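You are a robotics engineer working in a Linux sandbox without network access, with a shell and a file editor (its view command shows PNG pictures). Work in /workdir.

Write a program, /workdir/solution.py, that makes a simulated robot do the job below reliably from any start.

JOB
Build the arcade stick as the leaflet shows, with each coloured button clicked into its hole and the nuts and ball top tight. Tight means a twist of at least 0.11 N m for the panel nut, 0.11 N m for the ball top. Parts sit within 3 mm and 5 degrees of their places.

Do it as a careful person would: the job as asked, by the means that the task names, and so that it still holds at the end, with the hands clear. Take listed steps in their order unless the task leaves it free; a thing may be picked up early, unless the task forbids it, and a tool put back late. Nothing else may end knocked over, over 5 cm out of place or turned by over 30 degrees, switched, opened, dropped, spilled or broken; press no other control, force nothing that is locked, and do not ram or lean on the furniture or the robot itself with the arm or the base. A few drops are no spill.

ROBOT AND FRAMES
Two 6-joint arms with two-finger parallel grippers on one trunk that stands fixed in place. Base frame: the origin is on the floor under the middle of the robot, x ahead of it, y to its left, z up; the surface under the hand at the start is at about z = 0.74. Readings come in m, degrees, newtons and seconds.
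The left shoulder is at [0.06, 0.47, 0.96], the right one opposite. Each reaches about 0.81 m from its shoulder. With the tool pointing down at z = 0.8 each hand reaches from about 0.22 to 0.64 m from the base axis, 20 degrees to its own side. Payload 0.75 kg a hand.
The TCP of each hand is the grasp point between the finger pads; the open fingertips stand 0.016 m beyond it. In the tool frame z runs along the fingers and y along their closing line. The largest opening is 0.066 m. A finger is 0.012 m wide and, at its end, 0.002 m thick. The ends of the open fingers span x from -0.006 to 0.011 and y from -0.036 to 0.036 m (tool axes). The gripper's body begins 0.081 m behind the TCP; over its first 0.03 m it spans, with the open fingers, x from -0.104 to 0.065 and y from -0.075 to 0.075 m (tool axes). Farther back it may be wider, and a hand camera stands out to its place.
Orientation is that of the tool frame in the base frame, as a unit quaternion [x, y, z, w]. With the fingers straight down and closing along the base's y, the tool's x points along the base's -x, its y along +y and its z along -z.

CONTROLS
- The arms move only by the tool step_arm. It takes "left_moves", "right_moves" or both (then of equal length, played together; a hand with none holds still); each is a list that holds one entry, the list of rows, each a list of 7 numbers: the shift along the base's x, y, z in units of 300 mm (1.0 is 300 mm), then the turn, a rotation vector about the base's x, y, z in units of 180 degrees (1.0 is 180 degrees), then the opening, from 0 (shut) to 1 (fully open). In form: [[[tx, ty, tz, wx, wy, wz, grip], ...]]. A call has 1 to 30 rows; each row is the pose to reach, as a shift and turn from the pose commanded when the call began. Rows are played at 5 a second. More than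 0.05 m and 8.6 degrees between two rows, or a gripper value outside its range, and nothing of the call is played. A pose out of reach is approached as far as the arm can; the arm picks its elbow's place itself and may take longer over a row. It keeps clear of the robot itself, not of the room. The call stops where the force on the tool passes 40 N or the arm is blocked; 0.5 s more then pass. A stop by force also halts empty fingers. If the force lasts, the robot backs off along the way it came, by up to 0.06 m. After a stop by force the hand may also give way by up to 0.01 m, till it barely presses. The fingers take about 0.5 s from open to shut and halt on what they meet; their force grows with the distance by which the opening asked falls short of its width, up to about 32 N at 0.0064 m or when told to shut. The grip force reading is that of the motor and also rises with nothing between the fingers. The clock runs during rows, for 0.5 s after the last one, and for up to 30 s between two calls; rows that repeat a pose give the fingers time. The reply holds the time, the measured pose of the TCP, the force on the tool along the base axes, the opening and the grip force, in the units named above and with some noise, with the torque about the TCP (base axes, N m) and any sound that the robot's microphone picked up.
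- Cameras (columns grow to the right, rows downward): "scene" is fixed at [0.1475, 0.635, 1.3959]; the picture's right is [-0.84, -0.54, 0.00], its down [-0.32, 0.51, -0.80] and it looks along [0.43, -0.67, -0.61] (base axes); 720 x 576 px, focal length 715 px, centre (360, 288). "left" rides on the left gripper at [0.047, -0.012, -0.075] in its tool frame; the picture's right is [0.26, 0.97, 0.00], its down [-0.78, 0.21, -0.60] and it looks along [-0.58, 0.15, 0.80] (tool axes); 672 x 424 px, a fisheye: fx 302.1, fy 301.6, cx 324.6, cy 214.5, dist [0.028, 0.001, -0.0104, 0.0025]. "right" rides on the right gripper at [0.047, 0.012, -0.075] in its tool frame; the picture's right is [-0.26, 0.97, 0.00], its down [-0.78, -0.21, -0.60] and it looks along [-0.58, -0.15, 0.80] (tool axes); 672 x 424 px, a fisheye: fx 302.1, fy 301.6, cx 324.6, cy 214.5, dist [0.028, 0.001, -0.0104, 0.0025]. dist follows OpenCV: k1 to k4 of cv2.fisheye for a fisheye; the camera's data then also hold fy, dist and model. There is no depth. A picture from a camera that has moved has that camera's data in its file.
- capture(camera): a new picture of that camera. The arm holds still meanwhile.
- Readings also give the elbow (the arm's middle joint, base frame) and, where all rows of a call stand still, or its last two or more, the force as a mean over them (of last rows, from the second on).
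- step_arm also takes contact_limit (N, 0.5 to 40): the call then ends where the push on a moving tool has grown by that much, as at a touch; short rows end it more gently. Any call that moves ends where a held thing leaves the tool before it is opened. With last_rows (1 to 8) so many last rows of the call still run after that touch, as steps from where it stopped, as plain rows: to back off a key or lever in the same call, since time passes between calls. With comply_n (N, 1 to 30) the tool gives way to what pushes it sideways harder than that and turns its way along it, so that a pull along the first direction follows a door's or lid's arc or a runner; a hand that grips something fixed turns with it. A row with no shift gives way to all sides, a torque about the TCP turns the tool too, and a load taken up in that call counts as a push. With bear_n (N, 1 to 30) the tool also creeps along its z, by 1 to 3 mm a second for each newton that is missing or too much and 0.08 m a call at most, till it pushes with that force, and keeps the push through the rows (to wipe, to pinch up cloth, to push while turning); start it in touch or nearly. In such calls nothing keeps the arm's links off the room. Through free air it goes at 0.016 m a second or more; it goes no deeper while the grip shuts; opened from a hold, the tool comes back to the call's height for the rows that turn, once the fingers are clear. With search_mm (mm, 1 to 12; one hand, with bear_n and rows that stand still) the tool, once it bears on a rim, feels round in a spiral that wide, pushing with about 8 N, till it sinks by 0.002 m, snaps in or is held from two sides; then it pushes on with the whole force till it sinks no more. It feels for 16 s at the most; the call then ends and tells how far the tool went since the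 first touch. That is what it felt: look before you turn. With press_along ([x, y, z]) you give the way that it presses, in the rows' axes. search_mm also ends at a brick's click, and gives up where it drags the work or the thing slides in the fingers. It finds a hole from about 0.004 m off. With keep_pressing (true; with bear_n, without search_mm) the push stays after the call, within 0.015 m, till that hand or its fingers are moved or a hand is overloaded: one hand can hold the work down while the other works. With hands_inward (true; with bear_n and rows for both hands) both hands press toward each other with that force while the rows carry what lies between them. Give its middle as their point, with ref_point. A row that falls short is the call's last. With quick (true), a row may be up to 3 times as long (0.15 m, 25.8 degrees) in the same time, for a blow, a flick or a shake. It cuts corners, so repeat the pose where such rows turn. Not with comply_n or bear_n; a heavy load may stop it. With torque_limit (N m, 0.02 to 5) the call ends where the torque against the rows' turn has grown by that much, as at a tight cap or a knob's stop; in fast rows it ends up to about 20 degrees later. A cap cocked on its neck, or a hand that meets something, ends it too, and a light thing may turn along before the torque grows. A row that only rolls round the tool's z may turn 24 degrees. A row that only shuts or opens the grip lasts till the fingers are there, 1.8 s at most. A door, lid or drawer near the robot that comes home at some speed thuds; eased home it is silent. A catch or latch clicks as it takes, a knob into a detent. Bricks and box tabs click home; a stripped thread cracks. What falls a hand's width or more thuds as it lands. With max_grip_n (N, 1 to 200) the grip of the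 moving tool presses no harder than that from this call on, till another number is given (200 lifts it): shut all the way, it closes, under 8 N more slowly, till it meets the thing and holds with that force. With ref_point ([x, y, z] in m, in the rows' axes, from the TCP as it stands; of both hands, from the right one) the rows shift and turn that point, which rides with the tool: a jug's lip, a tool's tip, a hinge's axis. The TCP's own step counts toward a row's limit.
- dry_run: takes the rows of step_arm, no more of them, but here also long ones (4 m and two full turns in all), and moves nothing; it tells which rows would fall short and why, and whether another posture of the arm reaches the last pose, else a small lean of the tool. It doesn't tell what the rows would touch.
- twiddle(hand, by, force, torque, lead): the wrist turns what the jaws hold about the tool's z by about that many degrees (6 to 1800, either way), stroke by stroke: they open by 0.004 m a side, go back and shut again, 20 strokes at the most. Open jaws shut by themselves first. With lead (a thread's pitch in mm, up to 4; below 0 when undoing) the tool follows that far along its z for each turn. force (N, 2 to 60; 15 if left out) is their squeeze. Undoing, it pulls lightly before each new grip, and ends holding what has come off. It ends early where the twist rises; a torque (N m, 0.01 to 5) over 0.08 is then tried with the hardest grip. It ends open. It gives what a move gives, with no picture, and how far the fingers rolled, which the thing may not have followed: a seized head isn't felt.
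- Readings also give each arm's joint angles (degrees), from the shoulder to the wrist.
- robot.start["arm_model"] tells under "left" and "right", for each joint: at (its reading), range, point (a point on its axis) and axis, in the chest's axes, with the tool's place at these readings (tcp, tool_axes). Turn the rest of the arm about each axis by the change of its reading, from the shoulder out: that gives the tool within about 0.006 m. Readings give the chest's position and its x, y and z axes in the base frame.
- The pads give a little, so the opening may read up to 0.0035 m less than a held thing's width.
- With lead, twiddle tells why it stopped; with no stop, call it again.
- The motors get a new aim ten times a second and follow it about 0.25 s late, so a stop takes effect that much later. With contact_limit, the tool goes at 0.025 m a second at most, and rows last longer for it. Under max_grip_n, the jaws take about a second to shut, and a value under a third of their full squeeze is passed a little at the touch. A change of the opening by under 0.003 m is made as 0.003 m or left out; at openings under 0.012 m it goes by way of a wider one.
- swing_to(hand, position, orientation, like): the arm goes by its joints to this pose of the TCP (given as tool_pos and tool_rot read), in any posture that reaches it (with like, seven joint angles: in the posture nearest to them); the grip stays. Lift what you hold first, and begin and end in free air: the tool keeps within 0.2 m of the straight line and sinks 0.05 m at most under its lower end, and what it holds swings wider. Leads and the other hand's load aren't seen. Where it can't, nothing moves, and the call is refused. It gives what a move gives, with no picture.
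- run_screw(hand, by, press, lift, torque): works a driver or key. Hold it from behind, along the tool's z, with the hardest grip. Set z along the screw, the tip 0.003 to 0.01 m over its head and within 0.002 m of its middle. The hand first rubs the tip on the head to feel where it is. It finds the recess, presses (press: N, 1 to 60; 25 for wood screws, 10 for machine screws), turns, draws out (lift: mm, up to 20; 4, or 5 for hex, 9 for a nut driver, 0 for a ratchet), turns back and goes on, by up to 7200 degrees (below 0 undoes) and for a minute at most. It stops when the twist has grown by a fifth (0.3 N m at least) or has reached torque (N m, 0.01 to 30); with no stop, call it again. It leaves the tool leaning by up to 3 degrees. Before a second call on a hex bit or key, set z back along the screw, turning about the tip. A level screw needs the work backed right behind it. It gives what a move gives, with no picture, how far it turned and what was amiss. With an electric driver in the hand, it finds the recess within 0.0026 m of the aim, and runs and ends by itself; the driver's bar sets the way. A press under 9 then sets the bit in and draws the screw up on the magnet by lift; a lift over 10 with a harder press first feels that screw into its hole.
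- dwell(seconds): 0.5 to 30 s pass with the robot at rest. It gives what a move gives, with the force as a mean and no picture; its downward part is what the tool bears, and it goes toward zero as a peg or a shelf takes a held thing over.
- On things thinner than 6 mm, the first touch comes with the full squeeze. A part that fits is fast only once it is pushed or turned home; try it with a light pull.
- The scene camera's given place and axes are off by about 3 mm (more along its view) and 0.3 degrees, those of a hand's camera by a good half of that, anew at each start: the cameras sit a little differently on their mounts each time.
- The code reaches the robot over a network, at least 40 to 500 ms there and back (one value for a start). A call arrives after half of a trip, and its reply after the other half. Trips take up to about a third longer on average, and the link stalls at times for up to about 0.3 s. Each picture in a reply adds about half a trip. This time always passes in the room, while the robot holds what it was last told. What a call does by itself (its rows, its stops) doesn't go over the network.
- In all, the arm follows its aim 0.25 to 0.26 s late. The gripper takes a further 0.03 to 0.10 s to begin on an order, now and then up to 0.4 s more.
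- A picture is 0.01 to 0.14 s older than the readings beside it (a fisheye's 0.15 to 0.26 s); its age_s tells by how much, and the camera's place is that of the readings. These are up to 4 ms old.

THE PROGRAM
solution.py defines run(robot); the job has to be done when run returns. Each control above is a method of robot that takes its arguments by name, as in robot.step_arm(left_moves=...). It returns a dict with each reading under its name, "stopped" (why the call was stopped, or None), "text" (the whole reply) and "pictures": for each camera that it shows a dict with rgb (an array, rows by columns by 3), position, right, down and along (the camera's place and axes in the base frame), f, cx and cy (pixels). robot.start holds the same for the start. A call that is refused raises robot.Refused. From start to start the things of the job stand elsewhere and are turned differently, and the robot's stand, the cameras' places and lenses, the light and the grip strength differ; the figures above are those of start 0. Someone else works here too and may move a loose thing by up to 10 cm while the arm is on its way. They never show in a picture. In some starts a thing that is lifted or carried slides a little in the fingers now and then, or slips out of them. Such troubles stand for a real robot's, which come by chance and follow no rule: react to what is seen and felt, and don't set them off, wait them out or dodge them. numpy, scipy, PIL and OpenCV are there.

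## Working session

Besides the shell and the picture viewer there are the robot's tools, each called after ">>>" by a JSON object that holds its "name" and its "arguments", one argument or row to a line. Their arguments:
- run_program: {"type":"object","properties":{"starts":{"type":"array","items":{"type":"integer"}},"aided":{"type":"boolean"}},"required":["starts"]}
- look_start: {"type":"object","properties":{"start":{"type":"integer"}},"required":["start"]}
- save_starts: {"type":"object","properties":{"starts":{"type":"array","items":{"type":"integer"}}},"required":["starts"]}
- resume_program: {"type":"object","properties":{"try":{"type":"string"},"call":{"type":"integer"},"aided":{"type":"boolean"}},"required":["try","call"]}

Start 0 reads:
clock: 0.0
left_tool_pos: [0.2819, 0.0574, 1.0418]
left_tool_rot: [0.002, 1.0, 0.007, -0.004]
left_wrist_force: [0.3, 0.2, -0.9]
left_ft_torque: [-0.03, 0.01, 0.01]
left_gripper_width: 0.0661
left_grasp_force: 0.1
left_joint angles: [61.7, 23.3, 0.0, 61.1, 0.1, 96.5, 61.5]
left_elbow: [0.1421, 0.3177, 1.2119]
right_tool_pos: [0.3737, -0.2847, 1.0211]
right_tool_rot: [-0.001, 1.0, -0.004, -0.006]
right_wrist_force: [-1.3, 0.0, 0.9]
right_ft_torque: [-0.02, -0.05, 0.01]
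right_gripper_width: 0.0661
right_grasp_force: 0.0
right_joint angles: [30.6, 1.9, 0.0, 95.1, 0.0, 83.8, 30.4]
right_elbow: [0.12, -0.4351, 1.2579]
chest position: [-0.0001, -0.0001, 0.9599]
chest axes: [[1.0, 0.0, 0.0], [0.0, 1.0, 0.0], [0.0, 0.0, 1.0]]
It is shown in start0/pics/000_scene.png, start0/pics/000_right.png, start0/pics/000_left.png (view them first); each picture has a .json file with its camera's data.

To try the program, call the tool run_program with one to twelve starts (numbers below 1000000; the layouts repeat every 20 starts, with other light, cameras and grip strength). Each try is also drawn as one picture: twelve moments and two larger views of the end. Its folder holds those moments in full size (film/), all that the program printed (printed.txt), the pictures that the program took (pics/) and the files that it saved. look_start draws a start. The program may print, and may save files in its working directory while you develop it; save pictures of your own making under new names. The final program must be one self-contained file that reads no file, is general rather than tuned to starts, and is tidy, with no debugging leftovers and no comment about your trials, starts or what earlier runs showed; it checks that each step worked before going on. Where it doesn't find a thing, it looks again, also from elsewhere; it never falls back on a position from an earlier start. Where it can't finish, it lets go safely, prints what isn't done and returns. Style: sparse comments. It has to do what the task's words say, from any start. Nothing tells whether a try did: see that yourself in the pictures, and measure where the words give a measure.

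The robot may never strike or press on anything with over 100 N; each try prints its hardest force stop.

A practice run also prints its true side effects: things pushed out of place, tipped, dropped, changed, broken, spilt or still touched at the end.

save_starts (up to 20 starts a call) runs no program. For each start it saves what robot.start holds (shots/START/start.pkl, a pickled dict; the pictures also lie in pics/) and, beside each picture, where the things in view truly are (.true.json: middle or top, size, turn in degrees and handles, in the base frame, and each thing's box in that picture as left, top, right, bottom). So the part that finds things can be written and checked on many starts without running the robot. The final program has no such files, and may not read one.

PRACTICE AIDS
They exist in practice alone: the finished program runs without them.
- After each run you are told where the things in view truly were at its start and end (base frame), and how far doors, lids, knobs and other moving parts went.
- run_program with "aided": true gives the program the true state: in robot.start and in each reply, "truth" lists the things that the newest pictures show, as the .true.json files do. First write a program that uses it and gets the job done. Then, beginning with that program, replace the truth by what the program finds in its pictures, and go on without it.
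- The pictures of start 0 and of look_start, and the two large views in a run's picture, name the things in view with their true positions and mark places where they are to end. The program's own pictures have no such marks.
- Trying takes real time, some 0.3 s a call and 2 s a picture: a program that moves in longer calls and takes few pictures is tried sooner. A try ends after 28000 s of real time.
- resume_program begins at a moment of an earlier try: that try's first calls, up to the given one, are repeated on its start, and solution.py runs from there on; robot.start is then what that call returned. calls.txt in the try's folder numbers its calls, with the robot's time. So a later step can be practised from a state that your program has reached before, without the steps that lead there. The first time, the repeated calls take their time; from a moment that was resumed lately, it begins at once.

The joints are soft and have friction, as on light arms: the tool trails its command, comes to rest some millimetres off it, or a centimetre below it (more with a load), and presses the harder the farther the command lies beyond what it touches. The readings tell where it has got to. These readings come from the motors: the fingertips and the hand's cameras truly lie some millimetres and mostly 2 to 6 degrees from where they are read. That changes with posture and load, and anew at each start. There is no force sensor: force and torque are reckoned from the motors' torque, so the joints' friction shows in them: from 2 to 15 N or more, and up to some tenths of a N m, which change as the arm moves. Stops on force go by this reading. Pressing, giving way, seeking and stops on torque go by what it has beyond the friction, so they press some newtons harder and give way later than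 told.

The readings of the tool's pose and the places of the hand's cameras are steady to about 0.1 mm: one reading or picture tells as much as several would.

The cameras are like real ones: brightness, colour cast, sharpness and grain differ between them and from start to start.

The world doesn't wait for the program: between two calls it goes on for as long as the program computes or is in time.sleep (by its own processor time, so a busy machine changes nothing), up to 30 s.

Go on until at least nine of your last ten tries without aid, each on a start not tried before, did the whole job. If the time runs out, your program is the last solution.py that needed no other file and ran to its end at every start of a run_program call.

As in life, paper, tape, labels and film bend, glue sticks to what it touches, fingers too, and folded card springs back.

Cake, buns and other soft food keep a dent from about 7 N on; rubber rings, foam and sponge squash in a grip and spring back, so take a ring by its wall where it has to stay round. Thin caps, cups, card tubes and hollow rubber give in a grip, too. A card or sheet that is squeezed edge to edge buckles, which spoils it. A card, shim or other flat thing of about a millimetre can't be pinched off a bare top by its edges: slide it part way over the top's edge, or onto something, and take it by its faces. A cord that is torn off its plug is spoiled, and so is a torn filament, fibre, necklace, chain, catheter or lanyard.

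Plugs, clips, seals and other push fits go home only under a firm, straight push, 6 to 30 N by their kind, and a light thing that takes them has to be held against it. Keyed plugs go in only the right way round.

```bash
cd /workdir; ls -laR . | head -50; for f in start0/pics/*.json; do echo $f; cat $f; echo; done; nproc; free -g; python3 --version; pip list 2>/dev/null
```

```text
.:
total 16
drwxr-xr-x  4 agent agent 4096 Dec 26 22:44 .
drwxr-xr-x 22 root  root  4096 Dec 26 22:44 ..
drwxr-xr-x  2 agent agent 4096 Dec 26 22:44 pics
drwxr-xr-x  3 agent agent 4096 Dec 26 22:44 start0

./pics:
total 8
drwxr-xr-x 2 agent agent 4096 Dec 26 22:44 .
drwxr-xr-x 4 agent agent 4096 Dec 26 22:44 ..

./start0:
total 12
drwxr-xr-x 3 agent agent 4096 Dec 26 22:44 .
drwxr-xr-x 4 agent agent 4096 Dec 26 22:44 ..
drwxr-xr-x 2 agent agent 4096 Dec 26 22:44 pics

./start0/pics:
total 1372
drwxr-xr-x 2 agent agent   4096 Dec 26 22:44 .
drwxr-xr-x 3 agent agent   4096 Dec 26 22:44 ..
-rw-r--r-- 1 agent agent    272 Jan  1  1970 000_left.json
-rw-r--r-- 1 agent agent 439796 Jan  1  1970 000_left.png
-rw-r--r-- 1 agent agent    272 Jan  1  1970 000_right.json
-rw-r--r-- 1 agent agent 347323 Jan  1  1970 000_right.png
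-rw-r--r-- 1 agent agent    197 Jan  1  1970 000_scene.json
-rw-r--r-- 1 agent agent 593386 Jan  1  1970 000_scene.png
start0/pics/000_left.json
{"position": [0.2354, 0.0452, 1.1185], "right": [-0.2525, 0.9674, 0.0169], "down": [0.7819, 0.1937, 0.5925], "along": [0.5698, 0.1629, -0.8054], "f": 302.1, "cx": 324.6, "cy": 214.5, "fy": 301.6, "dist": [0.028, 0.001, -0.0104, 0.0025], "model": "fisheye", "age_s": 0.169}
start0/pics/000_right.json
{"position": [0.3267, -0.2714, 1.097], "right": [0.2536, 0.9673, -0.01], "down": [0.7843, -0.1995, 0.5874], "along": [0.5662, -0.1568, -0.8092], "f": 302.1, "cx": 324.6, "cy": 214.5, "fy": 301.6, "dist": [0.028, 0.001, -0.0104, 0.0025], "model": "fisheye", "age_s": 0.209}
start0/pics/000_scene.json
{"position": [0.1475, 0.635, 1.3959], "right": [-0.8446, -0.5353, 0.0], "down": [-0.3246, 0.5122, -0.7951], "along": [0.4257, -0.6716, -0.6064], "f": 714.8, "cx": 360.0, "cy": 288.0, "age_s": 0.04}
2
               total        used        free      shared  buff/cache   available
Mem:               3           0           3           0           0           3
Swap:              0           0           0
Python 3.13.15
```

View /workdir/start0/pics/000_scene.png

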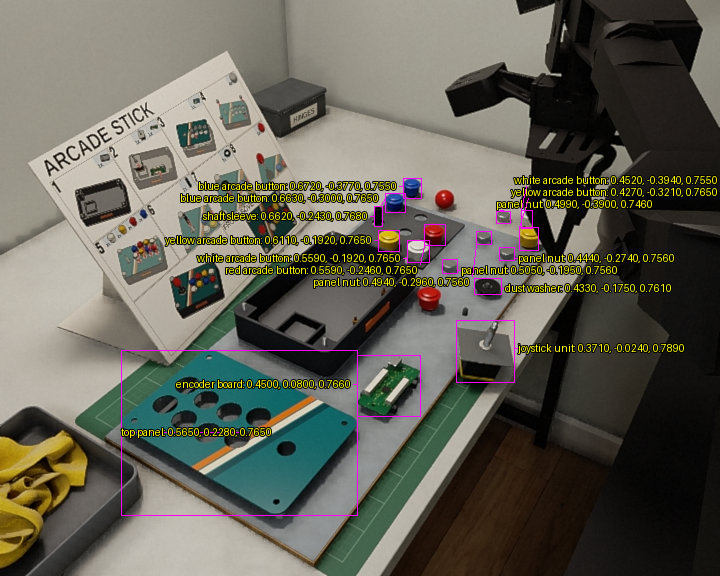

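View /workdir/start0/pics/000_right.png

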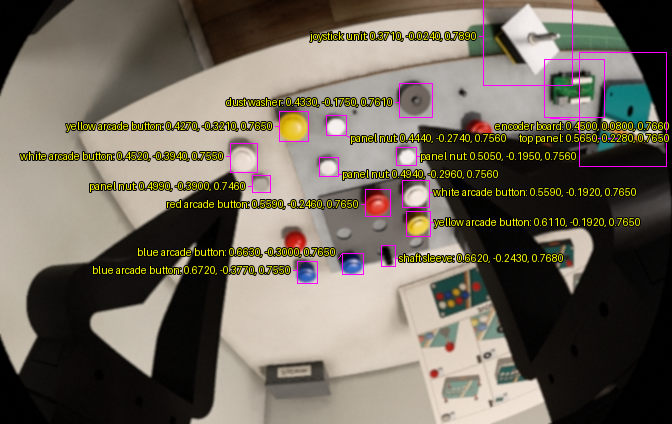

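View /workdir/start0/pics/000_left.png

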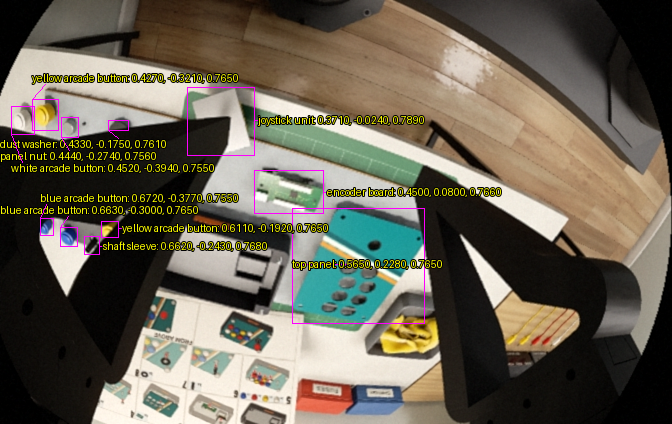

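>>> {"name": "save_starts", "arguments": {
  "starts": [0,1,2,3,4,5,6,7,8,9,10,11,12,13,14,15,16,17,18,19]
}}

```text
shots/0: start.pkl, pics/000_scene.true.json, pics/000_right.true.json, pics/000_left.true.json
shots/1: start.pkl, pics/000_scene.true.json, pics/000_right.true.json, pics/000_left.true.json
shots/2: start.pkl, pics/000_scene.true.json, pics/000_right.true.json, pics/000_left.true.json
shots/3: start.pkl, pics/000_scene.true.json, pics/000_right.true.json, pics/000_left.true.json
shots/4: start.pkl, pics/000_scene.true.json, pics/000_right.true.json, pics/000_left.true.json
shots/5: start.pkl, pics/000_scene.true.json, pics/000_right.true.json, pics/000_left.true.json
shots/6: start.pkl, pics/000_scene.true.json, pics/000_right.true.json, pics/000_left.true.json
shots/7: start.pkl, pics/000_scene.true.json, pics/000_right.true.json, pics/000_left.true.json
shots/8: start.pkl, pics/000_scene.true.json, pics/000_right.true.json, pics/000_left.true.json
shots/9: start.pkl, pics/000_scene.true.json, pics/000_right.true.json, pics/000_left.true.json
shots/10: start.pkl, pics/000_scene.true.json, pics/000_right.true.json, pics/000_left.true.json
shots/11: start.pkl, pics/000_scene.true.json, pics/000_right.true.json, pics/000_left.true.json
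shots/12: start.pkl, pics/000_scene.true.json, pics/000_right.true.json, pics/000_left.true.json
shots/13: start.pkl, pics/000_scene.true.json, pics/000_right.true.json, pics/000_left.true.json
shots/14: start.pkl, pics/000_scene.true.json, pics/000_right.true.json, pics/000_left.true.json
shots/15: start.pkl, pics/000_scene.true.json, pics/000_right.true.json, pics/000_left.true.json
shots/16: start.pkl, pics/000_scene.true.json, pics/000_right.true.json, pics/000_left.true.json
shots/17: start.pkl, pics/000_scene.true.json, pics/000_right.true.json, pics/000_left.true.json
shots/18: start.pkl, pics/000_scene.true.json, pics/000_right.true.json, pics/000_left.true.json
shots/19: start.pkl, pics/000_scene.true.json, pics/000_right.true.json, pics/000_left.true.json
```

```bash
cd /workdir; ls -R shots | head -30; python3 -c "
import numpy, scipy, PIL, cv2
print(numpy.__version__, scipy.__version__, PIL.__version__, cv2.__version__)
import importlib
for m in ['torch','sklearn','matplotlib','skimage','numba','mujoco']:
    try:
        importlib.import_module(m); print(m,'ok')
    except Exception as e: print(m, 'no')
"; which gcc g++ cc
```

```text
shots:
0
1
10
11
12
13
14
15
16
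17
18
19
2
3
4
5
6
7
8
9

shots/0:
pics
start.pkl

shots/0/pics:
000_left.json
000_left.png
000_left.true.json
2.3.5 1.16.1 12.3.0 4.12.0
torch no
sklearn no
matplotlib no
skimage no
numba no
mujoco okwhich: no gcc in (/usr/local/sbin:/usr/local/bin:/usr/sbin:/usr/bin:/sbin:/bin)
which: no g++ in (/usr/local/sbin:/usr/local/bin:/usr/sbin:/usr/bin:/sbin:/bin)
which: no cc in (/usr/local/sbin:/usr/local/bin:/usr/sbin:/usr/bin:/sbin:/bin)
```

```bash
cd /workdir; ls shots/0/pics; python3 -c "
import json
d=json.load(open('shots/0/pics/000_scene.true.json'))
print(type(d))
for t in (d if isinstance(d,list) else d.items()): print(t)
import pickle
s=pickle.load(open('shots/0/start.pkl','rb'))
for k,v in s.items():
    if k!='pictures': print(k, v)
for k,v in s['pictures'].items(): print(k, {a:(b if a!='rgb' else b.shape) for a,b in v.items()})
"
```

```text
000_left.json
000_left.png
000_left.true.json
000_right.json
000_right.png
000_right.true.json
000_scene.json
000_scene.png
000_scene.true.json
<class 'dict'>
('time_s', 0.0)
('things', [{'name': 'encoder board', 'centre': [0.45, 0.08, 0.766], 'size': [0.09, 0.04, 0.012], 'yaw': -90.0, 'tilt': 0, 'foot_top_z': [0.76, 0.772], 'box': [357, 355, 420, 416]}, {'name': 'joystick unit', 'centre': [0.371, -0.024, 0.789], 'size': [0.054, 0.07, 0.088], 'yaw': 121.0, 'tilt': 12, 'foot_top_z': [0.737, 0.842], 'box': [456, 320, 514, 382]}, {'name': 'top panel', 'centre': [0.565, 0.228, 0.765], 'size': [0.236, 0.156, 0.003], 'yaw': 0.0, 'tilt': 0, 'foot_top_z': [0.764, 0.767], 'box': [121, 350, 357, 515]}, {'name': 'shaft sleeve', 'centre': [0.662, -0.243, 0.768], 'size': [0.013, 0.013, 0.036], 'yaw': -132.0, 'tilt': 0, 'foot_top_z': [0.75, 0.785], 'box': [374, 206, 382, 226]}, {'name': 'dust washer', 'centre': [0.433, -0.175, 0.761],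 'size': [0.037, 0.037, 0.002], 'yaw': -90.0, 'tilt': 0, 'foot_top_z': [0.76, 0.762], 'box': [474, 278, 501, 294]}, {'name': 'panel nut', 'centre': [0.444, -0.274, 0.756], 'size': [0.022, 0.022, 0.013], 'yaw': 51.0, 'tilt': 0, 'foot_top_z': [0.75, 0.763], 'box': [499, 247, 514, 260]}, {'name': 'panel nut', 'centre': [0.499, -0.39, 0.746], 'size': [0.022, 0.022, 0.013], 'yaw': -75.0, 'tilt': 0, 'foot_top_z': [0.74, 0.753], 'box': [496, 211, 510, 223]}, {'name': 'panel nut', 'centre': [0.505, -0.195, 0.756], 'size': [0.022, 0.022, 0.013], 'yaw': 139.0, 'tilt': 0, 'foot_top_z': [0.75, 0.763], 'box': [442, 259, 457, 273]}, {'name': 'panel nut', 'centre': [0.494, -0.296, 0.756], 'size': [0.022, 0.022, 0.013], 'yaw': 81.0, 'tilt': 0, 'foot_top_z': [0.75, 0.763], 'box': [476, 231, 491, 244]}, {'name': 'blue arcade button', 'centre': [0.663, -0.3, 0.765], 'size': [0.033, 0.033, 0.03], 'yaw': -90.0, 'tilt': 0, 'foot_top_z': [0.75, 0.78], 'box': [385, 193, 405, 212]}, {'name': 'red arcade button', 'centre': [0.559, -0.246, 0.765], 'size': [0.033, 0.033, 0.03], 'yaw': -90.0, 'tilt': 0, 'foot_top_z': [0.75, 0.78], 'box': [424, 224, 445, 245]}, {'name': 'yellow arcade button', 'centre': [0.427, -0.321, 0.765], 'size': [0.033, 0.033, 0.03], 'yaw': 91.0, 'tilt': 0, 'foot_top_z': [0.75, 0.78], 'box': [519, 227, 538, 250]}, {'name': 'white arcade button', 'centre': [0.559, -0.192, 0.765], 'size': [0.033, 0.033, 0.03], 'yaw': -56.0, 'tilt': 0, 'foot_top_z': [0.75, 0.78], 'box': [407, 240, 429, 262]}, {'name': 'white arcade button', 'centre': [0.452, -0.394, 0.755], 'size': [0.033, 0.033, 0.03], 'yaw': -95.0, 'tilt': 0, 'foot_top_z': [0.74, 0.77], 'box': [521, 210, 532, 228]}, {'name': 'yellow arcade button', 'centre': [0.611, -0.192, 0.765], 'size': [0.033, 0.033, 0.03], 'yaw': -90.0, 'tilt':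 0, 'foot_top_z': [0.75, 0.78], 'box': [378, 230, 399, 251]}, {'name': 'blue arcade button', 'centre': [0.672, -0.377, 0.755], 'size': [0.033, 0.033, 0.03], 'yaw': -144.0, 'tilt': 0, 'foot_top_z': [0.74, 0.77], 'box': [403, 178, 421, 198]}])
stopped None
text clock: 0.0
left_tool_pos: [0.2819, 0.0574, 1.0418]
left_tool_rot: [0.002, 1.0, 0.007, -0.004]
left_wrist_force: [0.3, 0.2, -0.9]
left_ft_torque: [-0.03, 0.01, 0.01]
left_gripper_width: 0.0661
left_grasp_force: 0.1
left_joint angles: [61.7, 23.3, 0.0, 61.1, 0.1, 96.5, 61.5]
left_elbow: [0.1421, 0.3177, 1.2119]
right_tool_pos: [0.3737, -0.2847, 1.0211]
right_tool_rot: [-0.001, 1.0, -0.004, -0.006]
right_wrist_force: [-1.3, 0.0, 0.9]
right_ft_torque: [-0.02, -0.05, 0.01]
right_gripper_width: 0.0661
right_grasp_force: 0.0
right_joint angles: [30.6, 1.9, 0.0, 95.1, 0.0, 83.8, 30.4]
right_elbow: [0.12, -0.4351, 1.2579]
chest position: [-0.0001, -0.0001, 0.9599]
chest axes: [[1.0, 0.0, 0.0], [0.0, 1.0, 0.0], [0.0, 0.0, 1.0]]
clock 0.0
left_tool_pos [0.2819, 0.0574, 1.0418]
left_tool_rot [0.002, 1.0, 0.007, -0.004]
left_wrist_force [0.3, 0.2, -0.9]
left_ft_torque [-0.03, 0.01, 0.01]
left_gripper_width 0.0661
left_grasp_force 0.1
left_joint angles [61.7, 23.3, 0.0, 61.1, 0.1, 96.5, 61.5]
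left_elbow [0.1421, 0.3177, 1.2119]
right_tool_pos [0.3737, -0.2847, 1.0211]
right_tool_rot [-0.001, 1.0, -0.004, -0.006]
right_wrist_force [-1.3, 0.0, 0.9]
right_ft_torque [-0.02, -0.05, 0.01]
right_gripper_width 0.0661
right_grasp_force 0.0
right_joint angles [30.6, 1.9, 0.0, 95.1, 0.0, 83.8, 30.4]
right_elbow [0.12, -0.4351, 1.2579]
chest position [-0.0001, -0.0001, 0.9599]
chest axes [[1.0, 0.0, 0.0], [0.0, 1.0, 0.0], [0.0, 0.0, 1.0]]
arm_model {'left': {'at': [61.68, 23.25, 0.0, 61.13, 0.09, 96.54, 61.45], 'range': [[-175.0, 175.0], [-104.0, 70.0], [0.0, 0.0], [2.0, 178.0], [-175.0, 175.0], [-105.0, 126.0], [-175.0, 175.0]], 'point': [[0.06, 0.47, -0.048], [0.06, 0.47, 0.0], [0.06, 0.47, 0.0], [0.1421, 0.3176, 0.2521], [0.2366, 0.1424, 0.2717], [0.2838, 0.0547, 0.2815], [0.2828, 0.0562, 0.1767]], 'axis': [[0.0, 0.0, -1.0], [0.8803, 0.4744, 0.0], [0.0, 0.0, 0.0], [0.8803, 0.4744, 0.0], [-0.4721, 0.8761, -0.0979], [0.8804, 0.4743, -0.0016], [0.0091, -0.0135, 0.9999]], 'slides': [False, False, False, False, False, False, False], 'tcp': [0.282, 0.0574, 0.0818], 'tool_axes': [[-1.0, 0.0033, 0.0084], [0.0034, 0.9999, 0.0135], [-0.0083, 0.0135, -0.9999]]}, 'right': {'at': [30.6, 1.94, 0.0, 95.11, -0.03, 83.85, 30.42], 'range': [[-175.0, 175.0], [-104.0, 70.0], [0.0, 0.0], [2.0, 178.0], [-175.0, 175.0], [-105.0, 126.0], [-175.0, 175.0]], 'point': [[0.06, -0.47, -0.048], [0.06, -0.47, 0.0], [0.06, -0.47, 0.0], [0.12, -0.4345, 0.2978], [0.2908, -0.3335, 0.2733], [0.3762, -0.283, 0.261], [0.3749, -0.2838, 0.1562]], 'axis': [[0.0, 0.0, 1.0], [-0.5091, 0.8607, 0.0], [0.0, 0.0, 0.0], [-0.5091, 0.8607, 0.0], [0.8542, 0.5052, -0.1228], [-0.5091, 0.8607, -0.0005], [-0.0132, -0.0085, -0.9999]], 'slides': [False, False, False, False, False, False, False], 'tcp': [0.3737, -0.2846, 0.0613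], 'tool_axes': [[-0.9999, -0.0025, 0.0124], [-0.0026, 1.0, -0.0084], [-0.0124, -0.0085, -0.9999]]}}
scene {'position': array([0.1475, 0.635 , 1.3959]), 'right': array([-0.8446, -0.5353,  0.    ]), 'down': array([-0.3246,  0.5122, -0.7951]), 'along': array([ 0.4257, -0.6716, -0.6064]), 'f': 714.8, 'cx': 360.0, 'cy': 288.0, 'age_s': 0.04, 'rgb': (576, 720, 3)}
right {'position': array([ 0.3267, -0.2714,  1.097 ]), 'right': array([ 0.2536,  0.9673, -0.01  ]), 'down': array([ 0.7843, -0.1995,  0.5874]), 'along': array([ 0.5662, -0.1568, -0.8092]), 'f': 302.1, 'cx': 324.6, 'cy': 214.5, 'fy': 301.6, 'dist': array([ 0.028 ,  0.001 , -0.0104,  0.0025]), 'model': 'fisheye', 'age_s': 0.209, 'rgb': (424, 672, 3)}
left {'position': array([0.2354, 0.0452, 1.1185]), 'right': array([-0.2525,  0.9674,  0.0169]), 'down': array([0.7819, 0.1937, 0.5925]), 'along': array([ 0.5698,  0.1629, -0.8054]), 'f': 302.1, 'cx': 324.6, 'cy': 214.5, 'fy': 301.6, 'dist': array([ 0.028 ,  0.001 , -0.0104,  0.0025]), 'model': 'fisheye', 'age_s': 0.169, 'rgb': (424, 672, 3)}
```

```bash
cd /workdir; mkdir -p dev v; python3 -c "
from PIL import Image
im=Image.open('shots/0/pics/000_scene.png'); im.resize((1440,1152),Image.LANCZOS).save('v/a.png')
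"
```

```text
(no output)
```

View /workdir/v/a.png

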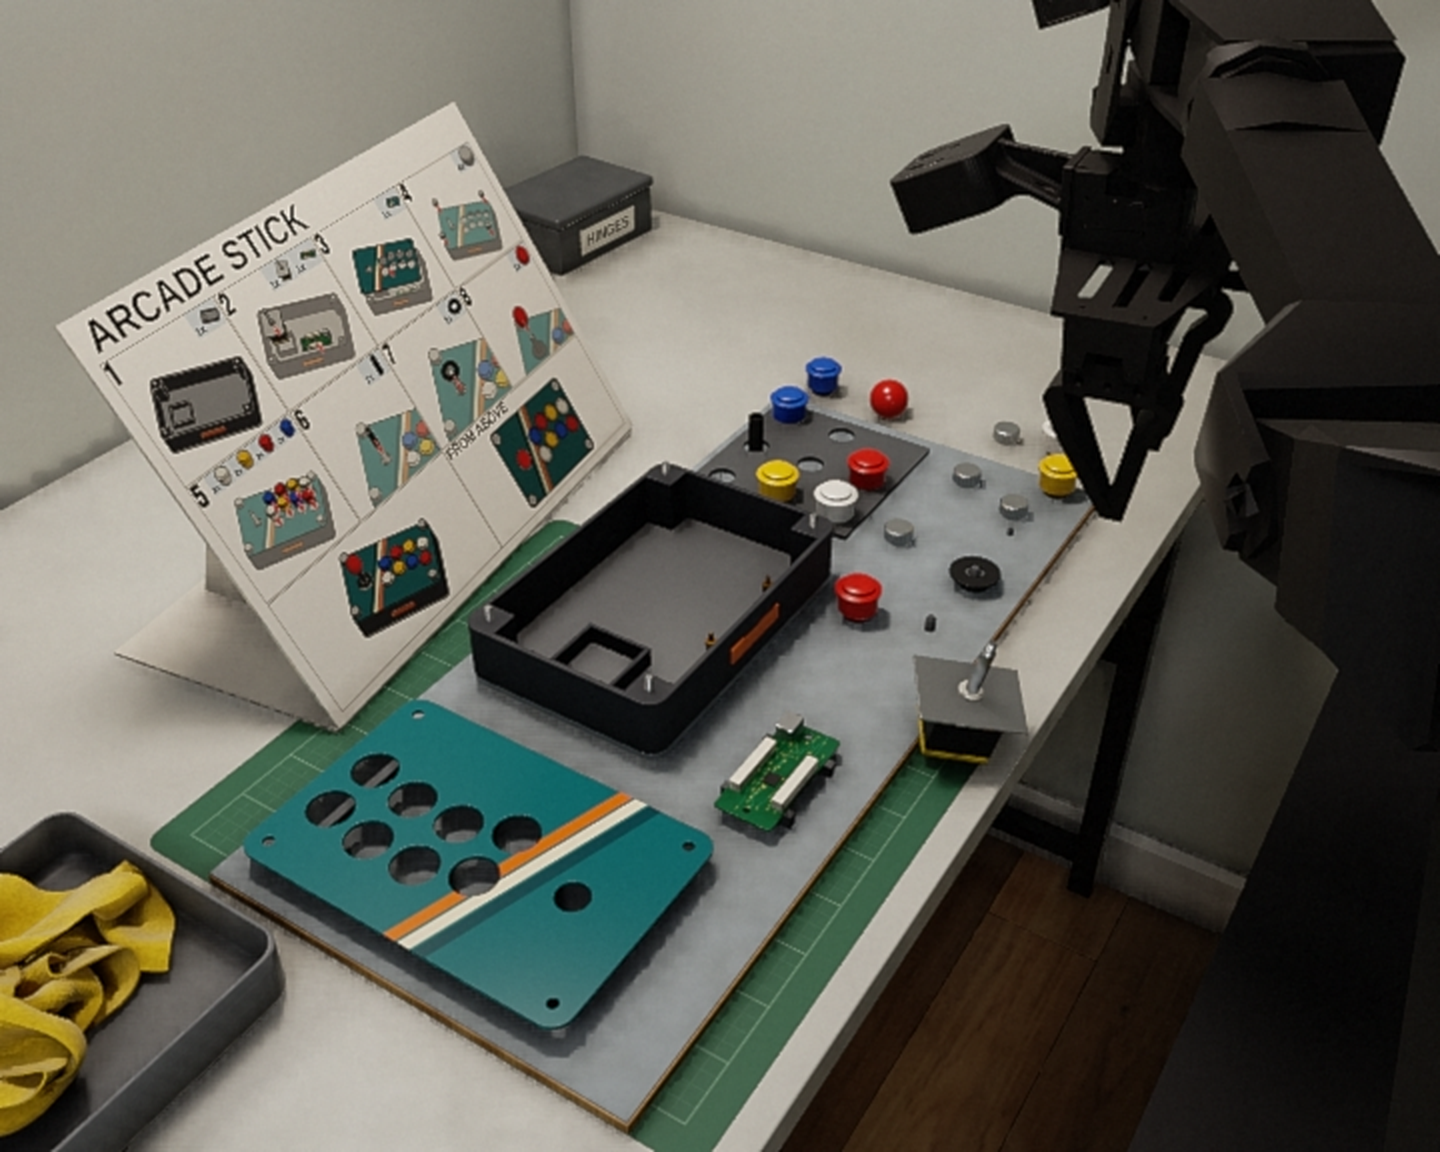

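```bash
cd /workdir; python3 -c "
from PIL import Image, ImageDraw
for k in range(0,20,6):
    M=Image.new('RGB',(720*3,576*2))
    for i in range(6):
        if k+i>=20: break
        im=Image.open(f'shots/{k+i}/pics/000_scene.png'); ImageDraw.Draw(im).text((5,5),str(k+i),fill=(255,0,0),font_size=30)
        M.paste(im,(720*(i%3),576*(i//3)))
    M.save(f'v/m{k}.png')
"
```

```text
(no output)
```

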